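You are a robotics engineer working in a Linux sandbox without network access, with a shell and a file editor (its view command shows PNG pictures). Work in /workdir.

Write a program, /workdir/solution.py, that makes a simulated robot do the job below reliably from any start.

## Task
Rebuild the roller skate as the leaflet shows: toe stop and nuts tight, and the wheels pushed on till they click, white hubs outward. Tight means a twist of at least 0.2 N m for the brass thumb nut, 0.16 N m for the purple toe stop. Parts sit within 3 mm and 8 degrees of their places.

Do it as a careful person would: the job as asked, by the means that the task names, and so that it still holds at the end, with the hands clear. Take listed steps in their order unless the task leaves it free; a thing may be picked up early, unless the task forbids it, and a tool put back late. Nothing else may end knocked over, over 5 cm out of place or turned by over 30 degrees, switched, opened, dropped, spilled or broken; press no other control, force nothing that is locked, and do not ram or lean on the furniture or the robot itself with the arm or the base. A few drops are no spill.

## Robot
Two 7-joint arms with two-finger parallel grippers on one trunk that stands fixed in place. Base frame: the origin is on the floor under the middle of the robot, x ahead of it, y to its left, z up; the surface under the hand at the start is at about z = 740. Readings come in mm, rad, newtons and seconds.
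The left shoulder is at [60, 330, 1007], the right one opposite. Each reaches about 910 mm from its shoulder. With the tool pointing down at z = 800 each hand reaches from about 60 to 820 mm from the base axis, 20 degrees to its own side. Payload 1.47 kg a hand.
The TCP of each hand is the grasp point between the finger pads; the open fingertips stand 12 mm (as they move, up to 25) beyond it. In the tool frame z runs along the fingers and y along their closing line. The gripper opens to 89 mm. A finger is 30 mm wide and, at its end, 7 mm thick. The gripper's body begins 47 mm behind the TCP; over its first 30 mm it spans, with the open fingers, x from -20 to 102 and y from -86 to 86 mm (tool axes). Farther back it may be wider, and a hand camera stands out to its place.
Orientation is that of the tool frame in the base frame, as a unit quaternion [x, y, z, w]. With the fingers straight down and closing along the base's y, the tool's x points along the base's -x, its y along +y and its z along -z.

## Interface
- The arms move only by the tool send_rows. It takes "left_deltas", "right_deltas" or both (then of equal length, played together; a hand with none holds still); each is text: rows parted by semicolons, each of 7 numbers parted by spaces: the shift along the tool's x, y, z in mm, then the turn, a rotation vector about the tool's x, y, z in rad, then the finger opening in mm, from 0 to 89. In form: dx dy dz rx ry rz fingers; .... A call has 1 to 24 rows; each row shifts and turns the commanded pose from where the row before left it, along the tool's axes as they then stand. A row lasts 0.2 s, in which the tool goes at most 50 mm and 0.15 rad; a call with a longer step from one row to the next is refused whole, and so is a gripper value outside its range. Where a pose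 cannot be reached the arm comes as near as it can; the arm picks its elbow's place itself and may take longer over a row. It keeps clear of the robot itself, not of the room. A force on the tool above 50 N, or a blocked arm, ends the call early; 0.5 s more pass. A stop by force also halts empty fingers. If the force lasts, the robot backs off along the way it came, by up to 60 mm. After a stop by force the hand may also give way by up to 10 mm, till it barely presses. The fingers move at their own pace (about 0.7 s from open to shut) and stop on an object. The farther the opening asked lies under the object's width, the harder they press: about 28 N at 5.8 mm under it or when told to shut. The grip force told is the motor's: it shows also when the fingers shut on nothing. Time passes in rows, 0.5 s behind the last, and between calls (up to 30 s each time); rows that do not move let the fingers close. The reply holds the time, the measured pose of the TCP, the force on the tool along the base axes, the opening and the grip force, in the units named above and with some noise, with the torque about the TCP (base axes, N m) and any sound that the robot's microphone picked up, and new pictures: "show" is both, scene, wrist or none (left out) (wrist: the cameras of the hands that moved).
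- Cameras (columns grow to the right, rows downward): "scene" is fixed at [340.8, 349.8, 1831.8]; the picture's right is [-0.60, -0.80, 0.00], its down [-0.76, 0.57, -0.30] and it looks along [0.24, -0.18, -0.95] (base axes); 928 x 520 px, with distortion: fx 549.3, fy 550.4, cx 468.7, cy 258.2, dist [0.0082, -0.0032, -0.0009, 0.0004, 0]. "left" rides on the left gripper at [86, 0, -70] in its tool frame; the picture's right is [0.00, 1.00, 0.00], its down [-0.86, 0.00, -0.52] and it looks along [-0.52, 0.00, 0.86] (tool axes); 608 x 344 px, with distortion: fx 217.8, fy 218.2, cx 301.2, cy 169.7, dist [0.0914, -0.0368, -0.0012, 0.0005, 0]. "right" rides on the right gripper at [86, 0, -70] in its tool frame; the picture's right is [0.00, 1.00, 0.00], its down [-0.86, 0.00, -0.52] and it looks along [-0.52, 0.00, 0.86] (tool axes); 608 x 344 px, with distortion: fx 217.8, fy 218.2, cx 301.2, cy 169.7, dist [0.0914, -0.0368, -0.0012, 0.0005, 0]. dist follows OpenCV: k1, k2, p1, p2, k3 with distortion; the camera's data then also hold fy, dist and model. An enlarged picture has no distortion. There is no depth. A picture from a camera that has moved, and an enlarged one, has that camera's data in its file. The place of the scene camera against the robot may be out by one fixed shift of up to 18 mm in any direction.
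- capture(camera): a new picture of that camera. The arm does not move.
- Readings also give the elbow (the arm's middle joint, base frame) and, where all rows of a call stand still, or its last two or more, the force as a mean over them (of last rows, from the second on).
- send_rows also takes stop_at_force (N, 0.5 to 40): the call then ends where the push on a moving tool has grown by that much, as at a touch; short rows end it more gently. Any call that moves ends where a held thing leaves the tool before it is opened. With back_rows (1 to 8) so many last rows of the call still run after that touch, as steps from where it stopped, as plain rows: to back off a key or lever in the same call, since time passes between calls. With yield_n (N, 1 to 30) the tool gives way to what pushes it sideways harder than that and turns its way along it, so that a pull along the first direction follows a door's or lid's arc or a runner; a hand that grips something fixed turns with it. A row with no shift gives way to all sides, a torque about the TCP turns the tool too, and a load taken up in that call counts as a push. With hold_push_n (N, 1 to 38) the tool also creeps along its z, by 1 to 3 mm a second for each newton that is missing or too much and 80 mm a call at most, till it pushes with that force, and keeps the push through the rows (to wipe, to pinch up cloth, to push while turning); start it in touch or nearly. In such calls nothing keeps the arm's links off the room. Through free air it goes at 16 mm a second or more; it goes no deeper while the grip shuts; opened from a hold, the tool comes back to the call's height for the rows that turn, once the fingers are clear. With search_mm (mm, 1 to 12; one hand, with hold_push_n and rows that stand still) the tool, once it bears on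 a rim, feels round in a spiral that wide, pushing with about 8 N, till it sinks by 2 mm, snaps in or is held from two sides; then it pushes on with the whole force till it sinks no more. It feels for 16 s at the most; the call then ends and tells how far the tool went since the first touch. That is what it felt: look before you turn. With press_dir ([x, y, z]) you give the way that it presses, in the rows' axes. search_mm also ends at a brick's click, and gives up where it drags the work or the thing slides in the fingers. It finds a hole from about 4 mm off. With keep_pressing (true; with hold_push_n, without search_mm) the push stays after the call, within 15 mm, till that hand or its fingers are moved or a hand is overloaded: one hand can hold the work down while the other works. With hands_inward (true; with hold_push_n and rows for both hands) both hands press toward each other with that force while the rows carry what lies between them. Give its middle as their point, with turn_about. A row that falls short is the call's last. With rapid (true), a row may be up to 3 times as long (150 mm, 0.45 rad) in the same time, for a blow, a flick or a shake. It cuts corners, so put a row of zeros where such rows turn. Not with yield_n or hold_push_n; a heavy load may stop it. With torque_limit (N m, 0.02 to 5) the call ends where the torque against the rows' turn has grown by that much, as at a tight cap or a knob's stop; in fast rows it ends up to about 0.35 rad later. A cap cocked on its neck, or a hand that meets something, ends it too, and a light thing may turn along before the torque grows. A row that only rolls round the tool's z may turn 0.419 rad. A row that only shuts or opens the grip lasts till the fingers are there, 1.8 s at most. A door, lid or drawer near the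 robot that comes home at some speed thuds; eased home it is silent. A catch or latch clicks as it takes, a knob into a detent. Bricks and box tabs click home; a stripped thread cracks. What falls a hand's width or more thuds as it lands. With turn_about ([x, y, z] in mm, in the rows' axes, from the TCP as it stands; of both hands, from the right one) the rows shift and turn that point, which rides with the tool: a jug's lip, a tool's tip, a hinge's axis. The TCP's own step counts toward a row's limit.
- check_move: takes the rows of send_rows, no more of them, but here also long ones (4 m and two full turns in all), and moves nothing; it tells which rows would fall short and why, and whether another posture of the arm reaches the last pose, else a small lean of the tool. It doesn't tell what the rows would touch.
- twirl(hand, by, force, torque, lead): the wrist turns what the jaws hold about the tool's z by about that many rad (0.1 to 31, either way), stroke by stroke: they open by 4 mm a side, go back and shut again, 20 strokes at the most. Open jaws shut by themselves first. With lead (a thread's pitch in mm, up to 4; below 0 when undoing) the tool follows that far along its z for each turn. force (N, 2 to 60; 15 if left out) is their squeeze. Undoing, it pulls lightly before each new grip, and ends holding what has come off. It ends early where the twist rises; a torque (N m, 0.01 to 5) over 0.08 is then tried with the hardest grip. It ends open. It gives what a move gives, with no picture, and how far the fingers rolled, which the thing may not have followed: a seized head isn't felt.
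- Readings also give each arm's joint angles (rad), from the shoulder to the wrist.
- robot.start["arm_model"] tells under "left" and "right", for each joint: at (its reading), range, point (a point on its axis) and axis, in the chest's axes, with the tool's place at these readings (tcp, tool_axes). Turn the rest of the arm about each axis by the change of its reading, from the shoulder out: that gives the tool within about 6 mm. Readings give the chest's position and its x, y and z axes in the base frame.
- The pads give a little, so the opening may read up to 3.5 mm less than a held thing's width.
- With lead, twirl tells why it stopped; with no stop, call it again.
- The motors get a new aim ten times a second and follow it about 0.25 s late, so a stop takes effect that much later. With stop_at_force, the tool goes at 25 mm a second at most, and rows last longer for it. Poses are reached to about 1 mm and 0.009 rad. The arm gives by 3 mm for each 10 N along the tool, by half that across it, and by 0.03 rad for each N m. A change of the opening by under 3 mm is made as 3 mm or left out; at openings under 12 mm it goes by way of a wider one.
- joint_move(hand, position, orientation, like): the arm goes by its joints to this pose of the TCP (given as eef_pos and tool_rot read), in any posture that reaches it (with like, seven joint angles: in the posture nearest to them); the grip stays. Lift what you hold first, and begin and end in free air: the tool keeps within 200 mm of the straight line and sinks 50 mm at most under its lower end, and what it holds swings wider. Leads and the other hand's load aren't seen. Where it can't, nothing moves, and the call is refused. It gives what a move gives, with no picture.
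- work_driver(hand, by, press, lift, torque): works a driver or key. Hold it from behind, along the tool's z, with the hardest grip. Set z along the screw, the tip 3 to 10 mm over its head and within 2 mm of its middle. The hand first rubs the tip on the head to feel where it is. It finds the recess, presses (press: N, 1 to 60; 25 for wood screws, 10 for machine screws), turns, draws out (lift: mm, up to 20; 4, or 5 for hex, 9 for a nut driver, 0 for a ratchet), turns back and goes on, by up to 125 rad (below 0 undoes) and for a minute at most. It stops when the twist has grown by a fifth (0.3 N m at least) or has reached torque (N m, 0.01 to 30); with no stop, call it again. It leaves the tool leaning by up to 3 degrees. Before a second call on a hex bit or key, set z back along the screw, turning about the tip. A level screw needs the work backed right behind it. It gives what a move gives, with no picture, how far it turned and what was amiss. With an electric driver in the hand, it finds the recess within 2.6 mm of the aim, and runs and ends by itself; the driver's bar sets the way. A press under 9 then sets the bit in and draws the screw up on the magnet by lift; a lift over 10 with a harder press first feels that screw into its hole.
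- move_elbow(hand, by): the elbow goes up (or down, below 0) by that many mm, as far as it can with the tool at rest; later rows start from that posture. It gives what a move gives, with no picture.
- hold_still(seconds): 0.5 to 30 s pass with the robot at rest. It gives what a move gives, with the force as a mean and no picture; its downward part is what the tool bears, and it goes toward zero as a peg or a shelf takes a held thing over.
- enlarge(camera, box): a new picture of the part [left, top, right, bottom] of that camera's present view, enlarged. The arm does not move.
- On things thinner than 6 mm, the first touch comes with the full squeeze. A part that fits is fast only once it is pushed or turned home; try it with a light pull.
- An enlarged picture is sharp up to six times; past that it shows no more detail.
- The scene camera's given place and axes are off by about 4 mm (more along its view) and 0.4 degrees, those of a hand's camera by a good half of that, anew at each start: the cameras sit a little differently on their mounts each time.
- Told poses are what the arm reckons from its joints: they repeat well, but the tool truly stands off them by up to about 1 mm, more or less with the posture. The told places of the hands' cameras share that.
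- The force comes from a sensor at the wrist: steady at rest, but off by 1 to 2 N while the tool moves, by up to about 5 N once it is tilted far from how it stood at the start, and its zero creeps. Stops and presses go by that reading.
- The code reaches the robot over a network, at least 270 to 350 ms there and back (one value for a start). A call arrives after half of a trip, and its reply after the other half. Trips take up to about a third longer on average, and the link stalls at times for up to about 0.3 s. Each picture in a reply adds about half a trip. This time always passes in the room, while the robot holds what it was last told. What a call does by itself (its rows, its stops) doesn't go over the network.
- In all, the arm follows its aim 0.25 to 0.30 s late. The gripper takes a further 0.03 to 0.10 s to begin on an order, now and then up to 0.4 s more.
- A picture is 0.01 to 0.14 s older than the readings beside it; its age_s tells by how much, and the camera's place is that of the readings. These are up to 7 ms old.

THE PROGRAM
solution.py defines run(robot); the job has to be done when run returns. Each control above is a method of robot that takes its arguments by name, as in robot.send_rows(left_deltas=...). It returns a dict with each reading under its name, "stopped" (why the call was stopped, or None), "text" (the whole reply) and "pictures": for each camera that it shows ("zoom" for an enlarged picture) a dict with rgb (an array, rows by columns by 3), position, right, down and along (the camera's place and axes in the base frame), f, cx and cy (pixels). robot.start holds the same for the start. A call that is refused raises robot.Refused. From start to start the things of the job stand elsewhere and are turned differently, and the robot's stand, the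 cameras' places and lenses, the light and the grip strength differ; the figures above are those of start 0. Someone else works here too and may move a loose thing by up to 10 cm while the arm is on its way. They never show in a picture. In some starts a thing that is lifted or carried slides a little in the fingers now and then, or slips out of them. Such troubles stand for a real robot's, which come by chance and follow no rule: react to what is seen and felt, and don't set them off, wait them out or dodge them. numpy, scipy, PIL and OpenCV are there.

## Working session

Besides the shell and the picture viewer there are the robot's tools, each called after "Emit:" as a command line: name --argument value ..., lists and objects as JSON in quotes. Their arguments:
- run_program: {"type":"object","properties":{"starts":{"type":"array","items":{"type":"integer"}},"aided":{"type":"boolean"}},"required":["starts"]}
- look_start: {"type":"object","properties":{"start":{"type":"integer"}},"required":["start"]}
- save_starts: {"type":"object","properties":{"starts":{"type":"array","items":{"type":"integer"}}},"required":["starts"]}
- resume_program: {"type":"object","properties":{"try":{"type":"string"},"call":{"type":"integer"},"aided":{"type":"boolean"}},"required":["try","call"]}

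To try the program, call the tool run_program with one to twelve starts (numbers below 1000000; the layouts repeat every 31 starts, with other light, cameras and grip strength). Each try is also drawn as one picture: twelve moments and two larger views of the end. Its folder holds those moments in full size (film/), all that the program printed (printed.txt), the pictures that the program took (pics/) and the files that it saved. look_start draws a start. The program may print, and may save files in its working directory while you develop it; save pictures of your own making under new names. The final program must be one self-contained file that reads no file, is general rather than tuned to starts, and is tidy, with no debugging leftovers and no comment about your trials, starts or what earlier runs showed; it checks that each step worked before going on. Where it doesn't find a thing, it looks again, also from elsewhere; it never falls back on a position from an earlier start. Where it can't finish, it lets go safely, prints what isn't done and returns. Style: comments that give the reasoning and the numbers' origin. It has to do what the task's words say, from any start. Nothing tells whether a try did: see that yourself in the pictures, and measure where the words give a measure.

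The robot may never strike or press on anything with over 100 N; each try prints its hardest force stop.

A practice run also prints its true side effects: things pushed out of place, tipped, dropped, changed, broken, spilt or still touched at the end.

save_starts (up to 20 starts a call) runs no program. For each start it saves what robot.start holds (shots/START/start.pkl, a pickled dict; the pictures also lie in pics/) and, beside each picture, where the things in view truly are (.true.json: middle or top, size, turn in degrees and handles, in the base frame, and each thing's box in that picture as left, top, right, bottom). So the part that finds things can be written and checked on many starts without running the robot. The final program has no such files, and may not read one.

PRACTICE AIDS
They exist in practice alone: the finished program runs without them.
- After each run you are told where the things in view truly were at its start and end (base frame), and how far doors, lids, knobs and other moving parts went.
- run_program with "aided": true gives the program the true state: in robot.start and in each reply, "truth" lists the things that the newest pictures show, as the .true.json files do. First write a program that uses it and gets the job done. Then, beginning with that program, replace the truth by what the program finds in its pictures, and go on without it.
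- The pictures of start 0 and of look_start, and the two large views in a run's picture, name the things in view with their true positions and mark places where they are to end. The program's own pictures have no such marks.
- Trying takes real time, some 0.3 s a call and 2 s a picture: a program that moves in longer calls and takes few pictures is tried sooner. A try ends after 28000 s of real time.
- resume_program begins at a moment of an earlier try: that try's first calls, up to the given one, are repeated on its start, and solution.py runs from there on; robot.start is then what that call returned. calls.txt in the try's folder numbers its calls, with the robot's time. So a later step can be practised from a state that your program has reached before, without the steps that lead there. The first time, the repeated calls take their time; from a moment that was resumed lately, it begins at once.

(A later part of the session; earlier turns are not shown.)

```bash
cd /workdir/dev; ls; wc -l geo.py models.py arm.py plan.py job.py dbg.py quiet.py stub.py harness.py main.py; cat mk.sh; cat main.py; cat e14.py
```

```text
arm.py
bak1
bak2
bak3
bak4
brief.sh
cal.py
dbg.py
e1.py
e10.py
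e11.py
e12.py
e13.py
e14.py
e15.py
e16.py
e2.py
e3.py
e4.py
e5.py
e6.py
e7.py
e8.py
e9.py
ex.py
geo.py
harness.py
job.py
job_old.py
lib0.py
main.py
meas.py
mk.sh
models.py
off.py
plan.py
quiet.py
sheet.py
stub.py
t1.py
t11.py
t12.py
t13.py
t14.py
t15.py
t16.py
t17.py
t18.py
t19.py
t2.py
t20.py
t21.py
t22.py
t23.py
t24.py
t25.py
t26.py
t27.py
t28.py
t29.py
t3.py
t30.py
t31.py
t32.py
t33.py
t34.py
t35.py
t36.py
t37.py
t38.py
t4.py
t5.py
t6.py
t7.py
t8.py
t9.py
tri.py
   382 geo.py
   249 models.py
   181 arm.py
   233 plan.py
   710 job.py
    25 dbg.py
     8 quiet.py
    14 stub.py
    51 harness.py
    18 main.py
  1871 total
#!/bin/bash
# mk.sh main [resume-file]
cd /workdir/dev
{ cat geo.py models.py arm.py plan.py job.py $EXTRA dbg.py quiet.py stub.py harness.py $1.py; echo "RESUME = '$2'"; echo "COUNT = ${3:-99}"; } > ../solution.py
python3 -m py_compile ../solution.py

def run(robot):
    RESUME = find_checkpoint(robot)
    if RESUME:
        job = restore(robot, RESUME)
    else:
        job = Job(Counting(robot, robot.start, 0))
        job.survey()
    try:
        for slot in job.slots:
            if not slot.part:
                checkpoint(job)
                job.fill(slot)
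        checkpoint(job)
        print('ALL DONE', [s.name for s in job.slots if (s.kind in THREADS or s.kind is WHEEL) and not s.fast])
    except Defeat as why:
        print('DEFEAT', why)
    job.use(None)

import random
def truth_near(job, part):
    r = job.robot.capture(camera=job.busy.name)
    if 'truth' not in r: return
    L = r['truth']['things'] if isinstance(r['truth'], dict) else r['truth']
    L = [t for t in L if part.kind.name.split()[-1] in t['name']]
    if L and part.T is not None:
        t = min(L, key=lambda t: np.linalg.norm(np.array(t['centre']) - part.T[:3, 3]))
        print('NOTE found', part.kind.name, part.T[:3, 3].round(), 'up', part.T[2, :3].round(2), 'true', t['centre'], t.get('tilt'))
_hunt, _carry = Job.hunt, Job.carry
def hunt(self, part, *a):
    _hunt(self, part, *a); truth_near(self, part)
def carry(self, goal):
    if not DROP: return _carry(self, goal)
    DROP.pop(); arm, part = self.busy, self.held
    h, a, tilt = RNG.uniform(90, 220), RNG.uniform(0, 6.3), RNG.uniform(0, 0.5)
    inward = (self.skate[:3, 3] - arm.aim[:3, 3]) * (1, 1, 0) * RNG.uniform(0, 0.25)
    top = shifted(turned(arm.aim, tilt * spin(a * Z)[:, 0], arm.aim[:3, 3]), h * Z + inward * (h > 190))
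    arm.move(shifted(arm.aim, 5 * Z), shifted(arm.aim, 18 * Z), shifted(arm.aim, 60 * Z), top)
    print('NOTE drop', part.kind.name, arm.T[:3, 3].round(), round(tilt, 2))
    arm.fingers(part.kind.width + 25); arm.fingers(0); self.check_hold()
def run(robot):
    global DROP, RNG
    Job.hunt, Job.carry = hunt, carry
    DROP = []
    ck = find_checkpoint(robot)
    if ck: job = restore(robot, ck)
    else:
        job = Job(Counting(robot, robot.start, 0)); job.survey()
    try:
        for slot in [s for s in job.slots if not s.part][:COUNT]:
            checkpoint(job)
            RNG = random.Random(int(job.boards[0][0, 3] / 5) * 100 + job.slots.index(slot))
            DROP = [1]
            job.fill(slot)
        checkpoint(job)
        print('ALL DONE', [s.name for s in job.slots if (s.kind in THREADS or s.kind is WHEEL) and not s.fast])
    except Defeat as why:
        print('DEFEAT', why)
    job.use(None)
```

```bash
cd /workdir/dev; cat job.py | head -420
```

```text
# ---------------------------------------------------------------- the bench

class Bench:
    """What stands where on the table, and how the arms get about over it."""

    def __init__(self, robot):
        self.robot = robot
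        self.arms = [Arm(robot, 'left'), Arm(robot, 'right')]
        self.busy = None        # the arm that is over the work
        self.skate = None       # its pose
        self.boards = []        # their poses
        self.fixtures = [box((-2000, 2000), (-2000, 2000), (0, TABLE_Z))]
        self.parts = []

    def over_pins(self):
        return self.skate[2, 3] + KINGPIN_TOP

    def top_under(self, point):
        on_board = any(s.distance(np.r_[point[:2], TABLE_Z + 1]) < 0 for s in self.fixtures)
        return TABLE_Z + BOARD_THICKNESS * on_board

    def assembly(self):
        """The solids of the skate and of the parts on it."""
        return SKATE.placed(self.skate) + [s for part in self.parts if part.slot for s in part.solids()]

    def solids(self):
        """The solids of all things whose places are known."""
        return self.fixtures + SKATE.placed(self.skate) + [s for p in self.parts if p.T is not None for s in p.solids()]

    def high(self):
        """A height of the TCP from which a joint move, which may sink 50 mm, clears the kingpins."""
        return self.over_pins() + 85

    def raised(self, T, points):
        """The pose T, lifted if need be till these points of its frame clear the kingpins."""
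        return shifted(T, max(self.over_pins() + 18 - apply(T, points)[:, 2].min(), 0) * Z)

    def rise(self, arm):
        """Straight up, and at the end a little inward, for reach."""
        inward = unit((arm.chain.shoulder - arm.aim[:3, 3]) * (1, 1, 0))
        for slanted in (45, 400):  # slanted all the way if the arm is stretched already
            up = self.high() - arm.aim[2, 3]
            straight = shifted(arm.aim, max(up - slanted, 0) * Z)
            if up < 3 or not arm.move(straight, shifted(straight, min(up, slanted) * (Z + 0.6 * inward)), rest=False):
                return

    def park(self, arm, aside=45):
        """Out of the other arm's way: as high as at the start, and some degrees to its own side of the skate."""
        azimuth = bearing(self.skate[:3, 3] - arm.chain.shoulder) + math.copysign(rad(aside), arm.chain.shoulder[1])
        at = arm.chain.shoulder + 420 * spin(azimuth * Z)[:, 0]
        arm.swing(pose((at[0], at[1], TABLE_Z + 370), tilted(azimuth, 0.5)))

    def use(self, arm):
        """Lifts the arm that worked last, and parks it if it is the other one's turn."""
        if self.busy:
            self.rise(self.busy)
            if self.busy is not arm:
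                self.park(self.busy)
        self.busy = arm

    def overlook(self, point):
        """Brings the nearer hand's camera high above the point, leaning so as to look past the fingers."""
        arm = min(self.arms, key=lambda a: np.linalg.norm(point - a.chain.shoulder))
        self.use(arm)
        way = (point - arm.chain.shoulder) * (1, 1, 0)
        R = tilted(bearing(way), 0.45)
        at = arm.chain.shoulder + unit(way) * min(np.linalg.norm(way), 700) - R @ arm.mount[:3, 3]
        arm.swing(pose((at[0], at[1], self.high()), R))
        if arm.opening < OPEN:
            arm.fingers(OPEN)
        return arm

    # ------------------------------------------------------------ finding the kit

    def survey(self):
        """Finds boards and toe stop roughly by their colours, then measures everything from close above."""
        views = [View(picture) for picture in self.robot.start['pictures'].values()]
        spots = [spot for view in views for spot in spot_boards(view)]
        for aside in (45, 25, 60):  # the arms hide things, so all three cameras look again with the arms elsewhere
            self.skate = self.between(spots)
            for arm in self.arms:
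                self.park(arm, aside)
            views += [View(self.robot.capture(camera=name)['pictures'][name]) for name in ('scene', 'left', 'right')]
            spots += [spot for view in views[-3:] for spot in spot_boards(view)]
            if {side for _, _, side in spots} == {-1, 1}:
                break
        for arm in self.arms:
            arm.find_camera()
        self.skate = self.between(spots)
        self.find_skate()
        for side in (1, -1):
            self.find_board([T for _, T, s in sorted(spots, key=lambda spot: -spot[0]) if s == side], side)
        purple = [p for view in views for p in blobs(view, 'purple', TABLE_Z + 20, 600, 2500)]
        toe_stop = Part(TOE_STOP, pose(min(purple, key=lambda p: np.linalg.norm(p - self.skate[:3, 3]),
                                           default=self.skate[:3, 3])))
        self.parts.append(toe_stop)
        self.hunt(toe_stop)

    def between(self, spots):
        """Where to look for the skate first: between the boards, or else a board's length beside the one."""
        best = {side: T for _, T, side in sorted(spots, key=lambda spot: spot[0])}
        points = [apply(T, (0, -300 * side * (len(best) == 1), 0)) for side, T in best.items()]
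        points = points or [arm.T[:3, 3] + 300 * X for arm in self.arms]
        return pose(np.r_[np.mean(points, 0)[:2], TABLE_Z + PLATE_HEIGHT])

    def find_skate(self):
        likeliest = self.skate[:3, 3]
        across = np.cross(Z, unit(likeliest * (1, 1, 0)))
        for aside in (0, 120, -120, 240, -240):
            point = likeliest + aside * across
            arm = self.overlook(point)
            guesses = [pose(point, spin(yaw * Z)) for yaw in np.radians(np.arange(0, 360, 4))]
            _, T = recognise(SKATE, guesses, [arm.look()], 140, (4, 4, 3, 0.002, 0.002, 0.05))
            views = [arm.look(around(apply(T, (x, 0, 25)), 75)) for x in (-65, 55)]
            score, T = best_fit(SKATE, [shifted(T, h * Z) for h in (-3, 0, 3)], views, (3, 3, 3, 0.002, 0.002, 0.02))
            print('skate', round(score, 2), T[:3, 3], deg(T)); [save_fit('skate', v, [(SKATE, T)], f'{score:.2f}') for v in views]  #D
            if score > 0.45:
                self.skate = T
                return
        raise Defeat('the skate is not to be seen')

    def find_board(self, spots, side):
        """Fits a board with all that is on it; a part that is not where it should be shows when it is taken."""
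        parts, board = board_layout(side)
        whole = Shape(board.solids + [s for kind, T in parts for s in kind.shape.placed(T)])
        for spot in spots[:4]:
            # From beyond the wheels the camera sees their hubs as well.
            arm = self.overlook(apply(spot, (-55, side * 60, 0)))
            view = arm.look(apply(spot, [(x, side * y, 0) for x in (-175, 65) for y in (-170, 180)]))
            guesses = [turned(spot, yaw * Z, spot[:3, 3]) for yaw in np.radians(np.arange(-10, 11, 1.5))]
            score, T = recognise(whole, guesses, [view], 40, (4, 4, 0.3, FIXED, FIXED, 0.03))
            print('board', side, round(score, 2), T[:3, 3], deg(T)); save_fit('board', view, [(whole, T)], f'{score:.2f}')  #D
            if score > 0.35:
                self.boards.append(T)
                self.fixtures += board.placed(T)
                self.parts += [Part(kind, white_side_out(view, T @ P) if kind is WHEEL else T @ P) for kind, P in parts]
                return
        raise Defeat('a board of parts is not to be seen')

    def hunt(self, part, on_pin=()):
        """Finds a loose part however it lies: on the table, on the skate, or in one of the poses `on_pin`."""
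        part.T, level = None, TABLE_Z + BOARD_THICKNESS + 5
        # These looks overlap, and see behind the skate for each other.
        points = [np.r_[apply(self.skate, (x, y, 0))[:2], level] for x in (-170, 20, 210) for y in range(-640, 641, 183)]
        points += [np.r_[part.near[:2], level], self.skate[:3, 3]]
        score, T = 0.0, None
        for point in sorted(points, key=lambda p: np.linalg.norm((p - part.near) * (1, 1, 0.3))):
            for found in self.sightings(part.kind, point, on_pin):
                score, T = max((score, T), found, key=first)
                if score > 0.5:  # other things imitate a part up to about 0.4
                    part.T, part.near = T, T[:3, 3]
                    return
        if score < 0.35:
            raise Defeat(f'a {part.kind.name} is not to be found')
        part.T, part.near = T, T[:3, 3]

    def sightings(self, kind, point, on_pin):
        """What may be a stray part of this kind round the point, as (support, pose), the likeliest first."""
        arm, on_skate = self.overlook(point), point[2] > TABLE_Z + 50
        wide, stand = arm.look(around(point, 150)), arm.aim
        known = [s for part in self.parts if part.T is not None and not part.slot for s in part.solids()]
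        strange = strangeness(wide, kind, point, self.boards, known + ([] if on_skate else self.assembly()))
        like = [part.T[:3, 3] for part in self.parts if part.kind is kind and part.T is not None]
        if on_skate:  # steel on steel has no tint of its own, so all of the plate is searched
            places = [(list(on_pin), 8)] + [(kind.lies(apply(self.skate, (x, 0, -2))), 50) for x in (-80, 0, 80)]
        else:
            places = [(kind.lies(np.r_[spot[:2], self.top_under(spot)]), 10 + kind.radius / 2)
                      for spot in suspects(wide, strange, kind, point)]
        print('  wide', kind.name, point, [(p[0][0][:3, 3].round()).tolist() for p in places if p[0]]); save_fit('wide ' + kind.name, wide, [])  #D

        def stray(T):
            uv = wide.project(apply(T, 0.85 * kind.skin + 0.15 * kind.middle))
            columns, rows = uv[wide.inside(uv)].astype(int).T
            return strange[rows, columns].sum() > 0.2 * len(uv) and all(np.linalg.norm(T[:3, 3] - p) > 12 for p in like)
        for lies, reach in (place for place in places if place[0]):
            view = arm.look(around(apply(lies[0], kind.middle), kind.radius + reach + 8))
            _, T = recognise(kind.shape, lies, [view], reach, LEANING, 3, stray)
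            if T is None:
                continue
            score, T = recognise(kind.shape, [T] + kind.tumbles(T), [view], 10, LEANING)
            print('  stray', round(score, 2), T[:3, 3], T[2, :3]); save_fit('stray ' + kind.name, view, [(kind.shape, T)], f'{score:.2f}')  #D
            if score > 0.33:
                score, T = self.measure(kind, T, view, lies)
                room = min(solid.distance(apply(T, kind.skin)).min() for solid in self.solids())
                print('  room', round(room, 1), stray(T))  #D
                if stray(T) and abs(room) < 6:  # a real part neither floats nor sinks into things
                    yield score, T
                arm.move(stand)

    def measure(self, kind, T, view, lies):
        """A second look from 150 mm aside gives a part's height, and tells whether it is level like one of the `lies`."""
        arm, middle, screens = self.busy, apply(T, kind.middle), self.assembly()
        over, inward = np.r_[middle[:2], view.eye[2]], unit((arm.chain.shoulder - middle) * (1, 1, 0))

        def merit(way):
            """Best along a level hole, to see a wheel's hub; rather inward; and with nothing in between."""
            other = arm.view_from(shifted(arm.aim, over + 150 * way - view.eye))
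            hidden = np.any([s.hides(other.eye, apply(T, kind.skin)) for s in screens + other.screens], 0).mean()
            return abs(way @ T[:3, 2]) + 0.5 * way @ inward - 4 * hidden + min(np.linalg.norm(other.eye - view.eye) / 50, 3)
        arm.move(shifted(arm.aim, over + 150 * max((turn[:3, 0] for turn in TURNS), key=merit) - view.eye))
        views = [view, arm.look(around(middle, kind.radius + 20))]
        along = (middle - view.eye) / (middle[2] - view.eye[2])
        _, T = best_fit(kind.shape, [shifted(T, h * along) for h in range(-15, 36, 5)], views, LEANING, pull=12)
        leaning = recognise(kind.shape, [T] + kind.tumbles(T), views, 8, LEANING)
        middle = apply(leaning[1], kind.middle)
        level = (3, 3, 3) + (0.1 if kind is TRUCK else 0.005,) * 2 + (0.1,)
        score, T = recognise(kind.shape, [shifted(L, middle - apply(L, kind.middle)) for L in lies], views, 8, level)
        air = apply(T, kind.skin)[:, 2].min() - self.top_under(middle)
        print('  two looks', round(score, 2), T[:3, 3], T[2, :3], 'air', round(air, 1), 'leaning', round(leaning[0], 2), leaning[1][:3, 3], leaning[1][2, :3])  #D
        if leaning[0] > score + 0.05:
            score, T = leaning
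        elif abs(air) < 3:  # it rests on a top, whose height is known better
            T = shifted(T, -air * along)
        [save_fit('stray2 ' + kind.name, v, [(kind.shape, T)], f'{score:.2f}') for v in views]  #D
        if kind is WHEEL:
            return score, white_side_out(max(views, key=lambda v: abs(unit(v.eye - middle) @ T[:3, 2])), T)
        return score, T if kind.two_sided or T[2, 2] >= 0 else T @ OVER


# ---------------------------------------------------------------- the job

Plan = collections.namedtuple('Plan', 'cost arm grip pick place arc')


class Job(Bench):
    def __init__(self, robot):
        super().__init__(robot)
        self.slots = leaflet()
        self.held, self.grip = None, None  # the part in the busy hand, and its grip as last measured
        self.failed = []        # the plans that went wrong for the present slot

    # ------------------------------------------------------------ planning

    def seat(self, slot):
        """The pose of a part that sits in the slot."""
        if slot.host is None:
            return self.skate @ slot.T
        return (slot.host.part.T if slot.host.part else self.seat(slot.host)) @ slot.T

    def planner(self, arm, up_to=None):
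        """A planner among all that is known; the slots `up_to` this one count as filled."""
        solids = self.solids()
        for slot in self.slots[:self.slots.index(up_to) + 1] if up_to else ():
            solids += [] if slot.part else slot.kind.shape.placed(self.seat(slot))
        return Planner(arm, solids, self.skate[:3, 0])

    def picks(self, arm, part, grips):
        """For each grip, the cost of taking the part so and the part's pose that goes with it."""
        sides = [part.T] if part.kind.two_sided or part.T[2, 2] > 0.8 else [part.T, part.T @ OVER]
        stands = [side @ turn for side in sides for turn in turns_of(part.kind)]
        way = [h * Z for h in np.linspace(0, self.over_pins() + 50 - part.T[2, 3], 7)]
        return [(grip.cost + cost + 2 * sum(plan.arm is arm and plan.grip is grip for plan in self.failed), stands[k])
                for grip, (cost, k) in zip(grips, self.planner(arm).best(part.kind, stands, grips, SPREAD, way))]

    def places(self, arm, slot, grips):
        """For each grip, the cost of fitting the part so, its turn in the slot, and the arc of a screwing stroke."""
        kind, seat, planner, turns = slot.kind, self.seat(slot), self.planner(arm, slot), turns_of(slot.kind)
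        if kind in THREADS:
            up = THREADS[kind].length * Z
            found = planner.widest([shifted(seat @ turn, up) for turn in turns], grips, [-up])
            return [(cost, turns[k], arc) for cost, k, arc in found]
        way = [h * seat[:3, 2] for h in np.linspace(0, slot.entry + 15, 3)]
        if kind is WHEEL:
            way += [way[-1] + h * Z for h in (30, 65)]
        return [(cost, turns[k], 0.0) for cost, k in planner.best(kind, [seat @ turn for turn in turns], grips, LET_GO, way)]

    def choose(self, slot, grips):
        """The part for this slot and its plan, such that the like parts still suit the like slots."""
        parts = [p for p in self.parts if p.kind is slot.kind and not p.slot]
        slots = [s for s in self.slots if s.kind is slot.kind and not s.part]
        picks = {arm: [self.picks(arm, part, grips) for part in parts] for arm in self.arms}
        places = {arm: [self.places(arm, s, grips) for s in slots] for arm in self.arms}
        plans = [[min((Plan(pick[0] + place[0], arm, grip, pick[1], *place[1:]) for arm in self.arms
                       for grip, pick, place in zip(grips, picks[arm][i], places[arm][j])),
                      key=first) for j in range(len(slots))] for i in range(len(parts))]
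        costs = np.minimum([[plan.cost for plan in row] for row in plans], 1e3)
        costs[:, 0] *= 1.01  # between equals the present slot gets the easier part
        i = linear_sum_assignment(costs.T)[1][0]
        return parts[i], plans[i][0]

    def rest(self, arm, grip, slot):
        """Where to lay down a part held so, as (cost, its pose): as upright as can be, near the arm that fits it."""
        kind, planner = slot.kind, self.planner(arm)
        slot.fitter = slot.fitter or min(self.arms, key=lambda a: min(map(first, self.places(a, slot, GRIPS[kind]))))
        spots = [(0, apply(board, (-48, y, 0))) for board in self.boards for y in (-70, 70)]  # a free strip
        spots.append((3, apply(self.skate, (-200, 0, TABLE_Z - self.skate[2, 3]))))  # in easy reach, but near the edge
        rests = [(cost + awkwardness(up) + drop / 3 + 2 * (np.linalg.norm(spot - slot.fitter.chain.shoulder) / 550) ** 4,
                  kind.lying(up, spot + drop * Z, yaw)) for up in ups_within_reach(grip)[:4] for cost, spot in spots
                 for drop in (2, 9) for yaw in np.radians(np.arange(0, 360, 30))]
        rests = [(cost, T) for cost, T in rests if planner.room_for(apply(T, kind.skin)) > 1]
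        if not rests:
            return np.inf, None
        costs, stands = zip(*rests)
        cost, k = planner.best(kind, stands, [grip], LET_GO, [h * Z for h in np.linspace(0, 200, 5)], costs)[0]
        return cost, stands[k]

    def meeting(self, giver, taker, kind, held):
        """How the other hand can take over a part that is `held` so, as (cost, its grip, the part's pose then)."""
        solids = finger_solids(held.width) + finger_solids(held.width + LET_GO) + HAND_BODY
        by_giver = Planner(taker, [s.moved(held.T) for s in solids], np.zeros(3))
        hand, limbs = hand_points(kind.width, kind.width + SPREAD), np.full((2, 3), 1e3)
        # It comes onto the part's top, and from well opposite the first hand.
        grips = [grip._replace(T=turn @ grip.T) for grip in MORE_GRIPS[kind] for turn in turns_of(kind)[::9]]
        grips = [(grip.cost + 3 * (1 + facing) + by_giver.crowding(grip.T, limbs, hand, np.outer((0, -30, -70, -130), along)), grip)
                 for grip in grips for along in [grip.T[:3, 2]] for facing in [along @ held.T[:3, 2]]
                 if along[2] < -0.75 and facing < -0.2]
        # It is passed over the table, in line with the kit, where the farther arm has the shortest way.
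        spots = sorted(apply(self.skate, [(-60, y, 0) for y in range(-480, 481, 80)]),
                       key=lambda spot: max(np.linalg.norm(spot - arm.chain.shoulder) for arm in self.arms))[:3]
        across, best = frame(taker.chain.shoulder - giver.chain.shoulder), (np.inf, None, None)
        for own, grip in sorted(grips, key=first)[:4]:
            hands = [(giver, held.T), (taker, grip.T)]
            hands += [(arm, T @ pose(-130 * Z)) for arm, T in hands]
            points = np.concatenate([apply(T, hand[0][::9]) for _, T in hands])
            line_up = frame(held.T[:3, 2] - grip.T[:3, 2]).T  # the line from wrist to wrist lies about across the robot
            poses = np.array([self.raised(pose(spot, spin(yaw * Z) @ across @ turn[:3, :3] @ line_up), points)
                              for spot in spots for yaw in (-0.5, 0, 0.5) for turn in TURNS])
            costs = own + sum(self.planner(arm).strain(poses @ T)[0] for arm, T in hands) / 2
            costs += (poses[:, 2, 3] - self.over_pins()) / 60  # the lower, the less harm if it falls
            best = min(best, (costs.min(), grip, poses[costs.argmin()]), key=first)
        return best

    # ------------------------------------------------------------ taking and carrying

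    def take(self, part, plan):
        """Looks at the part from close above, where it may have been moved from just now, and grips it."""
        arm, kind, width = plan.arm, part.kind, plan.grip.width
        outline, tips = apply(plan.pick, kind.skin), skin(finger_solids(width), 30)

        def way_in(tool, room):
            """From where the fingertips are `room` over the part and over the tallest one, a wheel on a board."""
            back = shifted(tool, drawn_back(kind, tool))
            up = max(TABLE_Z + 68, outline[:, 2].max()) + room - apply(back, tips)[:, 2].min()
            return shifted(back, max(up, 0) * Z), back, tool
        self.use(arm)
        part.T, above = None, way_in(plan.pick @ plan.grip.T, 10)[0]
        arm.swing(shifted(above, max(self.high() - above[2, 3], 0) * Z))
        arm.opening = width + SPREAD
        arm.move(above)
        view = arm.look(np.concatenate([outline + 10 * d for d in (X, -X, Y, -Y)]))
        guesses = [T for _, T in search(kind.shape, plan.pick, view, 12, count=2)]
        yaw = 0.05 if abs(plan.pick[2, 2]) < 0.9 or kind is TRUCK else FIXED
        score, T = best_fit(kind.shape, guesses, [view], (3, 3, 1.5, FIXED, FIXED, yaw))
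        print('  pick', kind.name, round(score, 2), T is not None and (T[:3, 3], T[:3, 3] - plan.pick[:3, 3], deg(T @ inverse(plan.pick)))); save_fit('pick ' + kind.name, view, [(kind.shape, T)] if score else [], f'{score:.2f}')  #D
        self.failed.append(plan)  # should it come to another attempt, that prefers another grip
        if score < 0.35:
            raise Trouble(f'the {kind.name} is not where it was')
        # One picture tells the distance less well than the known height does.
        T = shifted(T, (T[:3, 3] - view.eye) * (plan.pick[2, 3] - T[2, 3]) / (T[2, 3] - view.eye[2]))
        tool = T @ plan.grip.T
        if arm.move(*way_in(tool, 0), stop_at_force=5) and np.linalg.norm(arm.T[:3, 3] - tool[:3, 3]) > 2.5:
            raise Trouble(f'the fingers met something over the {kind.name}')
        usual = any(grip is plan.grip for grip in GRIPS[kind])
        if not usual and apply(tool, tips)[:, 2].min() < self.top_under(tool[:3, 3]) + 4.5:
            # To hold what lies this low, the tips must brush the top. They grow as they shut.
            arm.press(-Z, 3)
            arm.move(shifted(arm.aim, (fingertip(width) - fingertip(arm.gap) + 0.3) * Z))
        arm.fingers(0)
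        self.held, self.grip = part, plan.grip._replace(T=inverse(T) @ arm.T)
        if abs(arm.gap + 1 - width) > 3:
            gap = arm.gap
            self.release(SPREAD)
            raise Trouble(f'the fingers closed to {gap} mm on the {kind.name}')

    def release(self, room=LET_GO):
        arm, kind, self.held = self.busy, self.held.kind, None
        arm.fingers(self.grip.width + room)
        if drawn_back(kind, arm.aim).any():
            arm.move(shifted(arm.aim, drawn_back(kind, arm.aim)), step=11)

    def check_hold(self):
        part, part.near = self.held, self.busy.T[:3, 3]
        if self.busy.gap < 0.6 * self.grip.width - 1:
            self.held = None
            raise Trouble(f'the {part.kind.name} slipped out of the fingers')

    def carry(self, goal):
        """Takes the tool straight up, over the kingpins, and down to the goal."""
        arm = self.busy
        load = np.r_[apply(inverse(self.grip.T), self.held.kind.skin), skin(finger_solids(self.grip.width) + HAND_BODY, 30)]
        start, end = self.raised(arm.aim, load), self.raised(goal, load)
        # On the way it takes the turns that the joints pass, so that the last joint never runs into its stop.
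        turns = arm.chain.forward(np.linspace(arm.joints, arm.chain.solve(end[None])[0][0], 5))[0][:, :3, :3]
        way = [self.raised(pose(p, R), load) for p, R in zip(np.linspace(start[:3, 3], end[:3, 3], 5), turns)][1:-1]
        stopped = arm.move(shifted(arm.aim, 5 * Z), shifted(arm.aim, 18 * Z), start, *way, end, goal)
        self.check_hold()
        if stopped == OUT_OF_REACH:  # the arm has wound itself up on the way, and a joint move unwinds it
            self.rise(arm)
            arm.swing(shifted(end, max(self.high() - end[2, 3], 0) * Z))
            stopped = arm.move(goal)
            self.check_hold()
        if stopped:
            raise Trouble(f'the way with the {self.held.kind.name} ended early: {stopped}')

    def lay_down(self, slot):
        cost, rest = self.rest(self.busy, self.grip, slot)
        if cost == np.inf:
            raise Defeat(f'there is no place to put the {self.held.kind.name} down')
        print('  lay down', self.busy.name, round(cost, 2), rest[:3, 3], rest[2, :3])  #D
        self.carry(shifted(rest, 25 * Z) @ self.grip.T)
        self.busy.move(rest @ self.grip.T, stop_at_force=4)
        self.held.near = rest[:3, 3]
        self.release()

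    def hand_over(self, grip, meeting):
        """Holds the part out over the table, where the other hand takes it by this grip."""
        giver, kind = self.busy, self.held.kind
        taker = next(arm for arm in self.arms if arm is not giver)
        self.carry(meeting @ self.grip.T)
        T = self.measure_held(giver.look(apply(giver.T @ inverse(self.grip.T), 1.4 * kind.skin - 0.4 * kind.middle)))
        ready = T @ grip.T @ pose(-130 * Z)
        taker.fingers(grip.width + SPREAD)
        taker.swing(shifted(ready, 70 * Z))
        taker.move(ready)
        if not taker.move(T @ grip.T, stop_at_force=5):
            taker.fingers(0)
        print('  handed', taker.gap, taker.force, giver.force, (inverse(T @ grip.T) @ taker.T)[:3, 3])  #D
        if abs(taker.gap + 1 - grip.width) < 3:
```

```bash
cd /workdir/dev; sed -n 420,720p job.py
```

```text
        if abs(taker.gap + 1 - grip.width) < 3:
            giver.fingers(self.grip.width + LET_GO)
            idle, self.busy, self.grip = giver, taker, grip._replace(T=self.grip.T @ inverse(giver.T) @ taker.T)
        else:
            taker.fingers(grip.width + SPREAD)
            idle = taker
        idle.move(idle.aim @ pose(-40 * Z), step=11, rest=False)
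        idle.move(idle.aim @ pose(-90 * Z), shifted(idle.aim @ pose(-90 * Z), 70 * Z))
        self.park(idle)
        self.check_hold()

    def turn_over(self, part, slot):
        """For a part that lies so that no grip suits its slot: lays it down in a handier way, by one hand or by both.

        If the second hand can fit it at once, it keeps it, and the plan for that is returned.
        """
        kind, options = part.kind, []
        grips = MORE_GRIPS[kind] + ODD_GRIPS[kind]
        for arm, other in (self.arms, self.arms[::-1]):
            plans = sorted((Plan(cost, arm, grip, T, None, 0.0) for grip, (cost, T) in zip(grips, self.picks(arm, part, grips))
                            if cost < np.inf), key=first)
            for plan in sorted(plans, key=lambda plan: plan.cost + awkwardness(ups_within_reach(plan.grip)[0]))[:6]:
                options.append((plan.cost + self.rest(arm, plan.grip, slot)[0], plan, None, None))
            for plan in plans[:4]:
                cost, grip, meeting = self.meeting(arm, other, kind, plan.grip)
                if cost < np.inf:
                    options.append((plan.cost + cost + self.rest(other, grip, slot)[0], plan, (grip, meeting), None))
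                    more, *place = self.places(other, slot, [grip])[0]
                    options.append((plan.cost + cost + more - 4, plan, (grip, meeting), Plan(more, other, grip, None, *place)))
        cost, plan, passing, then = min(options, key=first, default=(np.inf, None, None, None))
        if cost == np.inf:
            raise Defeat(f'a {kind.name} lies where the fingers cannot get at it')
        print(f'== turn over {kind.name}: {plan.arm.name} cost {cost:.2f} w {plan.grip.width} z {(plan.pick @ plan.grip.T)[:3, 2]}', passing[1][:3, 3] if passing else '', 'fit' if then else '')  #D
        self.take(part, plan)
        if passing:
            self.hand_over(*passing)
        if then and self.busy is then.arm:
            return then
        return self.lay_down(slot)

    # ------------------------------------------------------------ fitting

    def sight_pose(self, slot, turn):
        """The tool's pose with the part just off the pin, and shifted aside till the camera sees the pin's end."""
        seat, grip = self.seat(slot), self.grip.T
        near = shifted(seat @ turn, (slot.entry + 12) * seat[:3, 2])
        rim = apply(seat, slot.pin_end + circle(np.zeros(3), np.eye(3), 7, 3)[0])
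        forward = unit(np.cross((near @ grip)[:3, 1], seat[:3, 2]))
        for aside in range(0, 61, 3):
            for angle in (0, 0.5, -0.5, 1, -1, 1.57, -1.57, math.pi):
                T = shifted(near, aside * spin(angle * seat[:3, 2]) @ forward)
                view = self.busy.view_from(T @ grip)
                if not any(s.hides(view.eye, rim).any() for s in slot.kind.shape.placed(T) + view.screens):
                    return T @ grip
        return near @ grip

    def measure_held(self, view):
        """Mostly a part sits as it was gripped. If it has slid, then between the pads and round their middle."""
        arm, kind = self.busy, self.held.kind
        guess, (_, closing, along) = arm.T @ inverse(self.grip.T), arm.T[:3, :3].T
        guesses = [guess] + [T for _, T in search(kind.shape, guess, view, 8, across=view.axes[2])]
        score, T = best_fit(kind.shape, guesses, [view], (1.5, 1.5, 0.15, 0.004, 0.004, 0.004), axes=view.axes.T)
        pads = arm.T[:3, 3] + (fingertip(arm.gap) - 8) * along
        guesses = [shifted(turned(guess, tilt * closing, pads), -sag * Z)
                   for tilt in np.arange(-0.4, 0.41, 0.1) for sag in (0, 6)]
        roll = 0.15 if kind is TRUCK else 0.03
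        if kind is TRUCK:  # its tube can roll as well
            guesses = [turned(G, a * G[:3, 1], apply(G, AXLE)) for G in guesses for a in (-0.25, 0, 0.25)]
        slid = recognise(kind.shape, guesses, [view], 10, (4, 0.5, 4, roll, 0.15, roll), across=view.axes[2],
                         axes=arm.T[:3, :3], pull=14)
        print('  held', round(score, 2), (inverse(guess) @ T)[:3, 3], deg(inverse(guess) @ T), 'slid', round(slid[0], 2), (inverse(guess) @ slid[1])[:3, 3], deg(inverse(guess) @ slid[1]))  #D
        if slid[0] > score + 0.1:  # the extra freedom alone gains up to 0.05, a tilt of 5 degrees 0.14 or more
            score, T = slid
        if score < 0.25:
            save_fit('unseen ' + kind.name, view, [(kind.shape, T)])  #D
            raise Trouble(f'the {kind.name} is not to be made out in the hand')
        self.grip = self.grip._replace(T=inverse(T) @ arm.T)
        return T

    def sight(self, slot):
        """Measures the held part and its pin in one picture, so that the errors of arm and camera cancel."""
        arm, kind, seat = self.busy, slot.kind, self.seat(slot)
        shape, host = (TRUCK.shape, slot.host.part.T) if slot.host else (SKATE, self.skate)
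        points = [apply(arm.T @ inverse(self.grip.T), kind.skin) + 7 * d for d in (X, -X, Y, -Y)]
        points += [around(apply(seat, slot.pin_end), 16)] + [around(host[:3, 3], 18)] * (kind is WHEEL)
        view = arm.look(np.concatenate(points))
        T = self.measure_held(view)
        screens = kind.shape.placed(T) + [s for p in self.parts if p.slot not in (None, slot.host) for s in p.solids()]
        guesses = [host] + [G for _, G in search(shape, host, view, 4, screens)]
        host_score, host = best_fit(shape, guesses, [view], (2, 2, 1.5, 0.002, 0.002, 0.01), screens)
        seat = host @ slot.T
        pin_score, pin = best_fit(slot.pin, [seat], [view], (0.7, 0.7, 0.1, FIXED, FIXED, FIXED), screens,
                                  pull=6, axes=seat[:3, :3])
        print('  host', round(host_score, 2), seat[:3, 3] - self.seat(slot)[:3, 3], 'pin', round(pin_score, 2), pin[:3, 3] - seat[:3, 3]); save_fit('sight ' + slot.name, view, [(kind.shape, T), (shape, host, screens), (slot.pin, pin, screens)], f'{host_score:.2f} {pin_score:.2f}')  #D
        return pin if pin_score > 0.3 else seat

    def slide_on(self, slot, turn):
        """Slides the held part along its pin till it bears on its seat or thread; returns the seat as sighted."""
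        arm = self.busy
        self.carry(self.sight_pose(slot, turn))
        for _ in range(3):
            seat = self.sight(slot) @ turn
            held, out = inverse(self.grip.T), seat[:3, 2]
            stopped = arm.move(*[shifted(seat, (slot.entry + h) * out) @ self.grip.T for h in (9, 3)], step=8)
            self.check_hold()
            if stopped:
                break
            # Heights are measured to about 1.5 mm. A thread begins at the pin's end; a wheel gets stiff near its seat.
            enough = slot.entry + 1.5 if slot.kind in THREADS else 7 if slot.kind is WHEEL else 2.5
            short = np.inf
            if slot.kind not in THREADS:
                short = (inverse(seat) @ arm.press(-out, int(slot.entry / 3) + 6) @ held)[2, 3]
                print('  pressed', round(short, 2), (inverse(seat) @ arm.T @ held)[:3, 3])  #D
                self.check_hold()
            if short > enough:  # it is caught on a rim, or has to be centred on its thread: feel round
                short = (inverse(seat) @ arm.press(-out, 2, search_mm=3) @ held)[2, 3]
                print('  felt', round(short, 2), (inverse(seat) @ arm.T @ held)[:3, 3])  #D
                self.check_hold()
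            # A ring that sticks well down its pin is canted by the fingers, and will drop once they let go.
            if short <= enough or slot.kind in (WASHER, ORANGE, BLUE) and short < slot.entry - 6:
                return seat
            arm.move(shifted(arm.aim, (slot.entry + 12 - short) * out), self.sight_pose(slot, turn), step=8)
            self.check_hold()
        raise Trouble(f'the {slot.kind.name} does not go onto its pin')

    def twist(self, axis, readings=1):
        """The torque that the hand bears about an upright line: a mean, for one reading has 0.02 N m of noise."""
        arm, found = self.busy, []
        for k in range(readings):
            if k:
                arm.send([np.zeros(6)])
            found.append(arm.torque[2] + np.cross(arm.T[:3, 3] - axis, arm.force)[2] / 1000)
        return np.mean(found)

    def tighten(self, kind, axis):
        """Grips a snug part and turns it in small steps, 0.4 rad at most; returns the highest twist, and the angle.

        The robot's own torque stop springs back, so the twist is read at rest. The reading's zero shifts with the
        arm's posture, by up to 0.3 N m a rad, so that is read with open fingers before and after.
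        """
        arm, step = self.busy, 0.05
        felt, free = [self.twist(axis, 4)], arm.force
        arm.fingers(0)
        self.check_hold()
        while len(felt) <= 8 and max(felt) - felt[0] < THREADS[kind].twist + 0.14:  # the pads slip at 0.35 N m or more
            arm.move(shifted(turned(arm.aim, -step * Z, axis), 0.2 * (arm.force - free)))  # it gives way sideways
            felt.append(self.twist(axis, 2))
            print('   step', len(felt) - 1, round(felt[-1] - felt[0], 3), arm.force - free, arm.gap)  #D
        arm.fingers(kind.width + LET_GO)
        zeros = np.linspace(felt[0], self.twist(axis, 4), len(felt))
        print('  tightened', round(max(felt - zeros), 3), 'drift', round(zeros[-1] - zeros[0], 3), len(felt) - 1)  #D
        return max(felt - zeros), step * (len(felt) - 1)

    def feel_top(self, kind):
        """The height of the top of a part between the open fingers, as the shut fingertips feel it."""
        arm = self.busy
        arm.move(shifted(arm.aim, (kind.height + 2) * Z), step=11)
        arm.fingers(0)
        top = apply(arm.press(-Z, 8), skin(finger_solids(0), 30))[:, 2].min()
        arm.move(shifted(arm.aim, 4 * Z))
        arm.fingers(kind.width + LET_GO)
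        return top

    def screw(self, slot, plan, seat):
        """Clockwise strokes about the pin: quick ones till the part is snug, then slow ones to the twist."""
        arm, kind, axis, grip = plan.arm, slot.kind, seat[:3, 3], self.grip.T
        tight, pitch, height = THREADS[kind]

        def turn(begin, end, step, press=0.0, **options):
            angles = np.linspace(begin, end, math.ceil(abs(end - begin) / step + 0.01) + 1)[1:]
            # The hand follows the thread down, as far as that goes.
            heights = np.maximum(height - pitch * np.maximum(angles - begin, 0) / (2 * math.pi), 0) - press
            return arm.move(*[shifted(turned(seat, -a * Z, axis), h * Z) @ grip for a, h in zip(angles, heights)],
                            turn=step + 0.01, **options)

        snug, start, limit, peaks = False, 0.0, 0.14, []
        while height > -3 * pitch:
            if snug:
                peak, angle = self.tighten(kind, axis)
                snug, angle = peak > 0.08, start + angle
                if snug:
                    peaks.append(peak)
                else:  # it was the reading's zero that had grown
                    limit += 0.06
                # A margin for the noise, unless several grips on other facets could do no better.
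                if peak > tight + 0.07 or len(peaks) == 8:
                    break
            else:
                arm.fingers(0)
                self.check_hold()
                stopped = turn(0, plan.arc, 0.13 if height > pitch else 0.08, 1.0, torque_limit=limit)
                from_middle = (inverse(seat) @ arm.T @ inverse(grip))[:3, :3] @ spin(plan.arc / 2 * Z)
                angle, loaded = plan.arc / 2 - rotvec_of(from_middle)[2], self.twist(axis)
                print('  stroke', round(height, 2), bool(stopped), round(math.degrees(angle)), (inverse(seat) @ arm.T @ inverse(grip))[:3, 3], 'F', arm.force, arm.gap)  #D
                arm.fingers(kind.width + LET_GO)
                snug = stopped or loaded - self.twist(axis) > 0.1 or height < -pitch
            height -= pitch * angle / (2 * math.pi)
            start = 0.21 * (len(peaks) % 3) if snug else 0.0  # the nut has ten facets: a third of one further each time
            first_stroke, grip = grip is not plan.grip.T, plan.grip.T
            turn(angle + 0.01, start, 0.28, rapid=True)
            if first_stroke:  # sight may be 2 mm out, too much for fingers that must be on the nut and off its washer
                off = self.feel_top(kind) - kind.height / 2 - height - seat[2, 3]
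                print('  top', round(off, 2))  #D
                seat = shifted(seat, np.clip(off, -3, 3) * Z)
                turn(start + 0.01, start, 0.28)
        return max(peaks, default=0.0) > tight + 0.02

    def push_home(self, out):
        """Pushes against `out` harder step by step till it clicks, giving way to what pushes back sideways."""
        arm = self.busy
        start, free, clicks = arm.T[:3, 3], arm.force, arm.clicks
        for _ in range(24):
            push = arm.force @ out
            sideways = arm.force - push * out
            print('  push', round((start - arm.T[:3, 3]) @ out, 2), round(push, 1), sideways)  #D
            if arm.clicks > clicks or push > 43 or (start - arm.T[:3, 3]) @ out > 9:
                break
            # The arm gives 0.3 to 1 mm a newton, so a step stays under the robot's own stop at 50 N.
            step = min(4 if np.linalg.norm(sideways) < 4 else 2, 0.3 * (48 - push))
            arm.move(shifted(arm.aim, 0.45 * sideways - step * out))
        arm.move(arm.T)
        arm.ease(free)
        return arm.clicks > clicks

    def push_with_fingertips(self, slot):
        """For a wheel that is stiffer than the pads can hold (about 35 N): the shut fingers' corner on its hub."""
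        seat, grips = self.seat(slot), GRIPS[WHEEL]
        _, arm, R = min(((cost + grip.cost, arm, (seat @ turn @ grip.T)[:3, :3]) for arm in self.arms
                         for grip, (cost, turn, _) in zip(grips, self.places(arm, slot, grips))), key=first)
        out = seat[:3, 2]
        ready = pose(apply(seat, (0, 0, WHEEL.height / 2 + 18)) - R @ (15, 0, fingertip(0)), R)
        self.use(arm)
        arm.fingers(0)
        arm.swing(shifted(ready, (self.high() - ready[2, 3]) * Z))
        arm.move(ready)
        arm.press(-out, 12)
        clicked = self.push_home(out)
        arm.move(shifted(arm.aim, 15 * out))
        arm.fingers(WHEEL.width + LET_GO)
        return clicked

    def let_go(self, slot, seat):
        self.release()
        self.busy.move(shifted(self.busy.aim, (35 if slot.kind is WHEEL else 30) * seat[:3, 2]), step=11)

    def check_seated(self, slot, part, seat):
        """Sees in a picture that the part sits in its place."""
        kind = slot.kind
        view = self.busy.look(np.concatenate([apply(seat, kind.skin) + 5 * d for d in (X, -X, Y, -Y)]))
        screens = self.assembly()
        guesses = [seat] + [T for _, T in search(kind.shape, seat, view, 5, screens)]
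        score, T = best_fit(kind.shape, guesses, [view], (2, 2, 2, 0.03, 0.03, 0.03), screens)
        print('  seated', round(score, 2), (inverse(seat) @ T)[:3, 3], deg(inverse(seat) @ T)); save_fit('seated ' + slot.name, view, [(kind.shape, T, screens)], f'{score:.2f}')  #D
        if not slot.fast and (score < 0.28 or np.linalg.norm(T[:3, 3] - seat[:3, 3]) > 5):
            raise Trouble(f'the {kind.name} is not on its pin')
        part.T, part.slot, slot.part = T if kind is TRUCK else seat, slot, part

    def attempt(self, slot):
        for part in self.parts:
            if part.T is None:
                self.hunt(part, [self.seat(slot) @ pose(out * Z) for out in np.linspace(0, slot.entry, 4)])
        part, plan = self.choose(slot, GRIPS[slot.kind])
        if plan.cost > 20:
            part, plan = self.choose(slot, MORE_GRIPS[slot.kind])
        if plan.cost < np.inf:
            print(f'== {slot.name}: {plan.arm.name} cost {plan.cost:.2f} from {part.T[:3, 3]} z {(plan.pick @ plan.grip.T)[:3, 2]} -> {(self.seat(slot) @ plan.place @ plan.grip.T)[:3, 2]} arc {math.degrees(plan.arc):.0f}')  #D
            self.take(part, plan)
        elif not (plan := self.turn_over(part, slot)):
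            return
        seat = self.slide_on(slot, plan.place)
        if slot.kind in THREADS:
            slot.fast = self.screw(slot, plan, seat)
        elif slot.kind is WHEEL:
            slot.fast = self.push_home(seat[:3, 2])
        self.let_go(slot, seat)
        if slot.kind is WHEEL and not slot.fast:
            slot.fast = self.push_with_fingertips(slot)
        self.check_seated(slot, part, seat)

    def fill(self, slot):
        self.failed = []
        for _ in range(12):
            try:
                if self.held:  # after a mishap
                    self.lay_down(slot)
                self.attempt(slot)
            except Trouble as trouble:
                print(f'{slot.name}: {trouble}; trying again')
            if slot.part:
                return
        raise Defeat(f'the {slot.name} could not be fitted')
```

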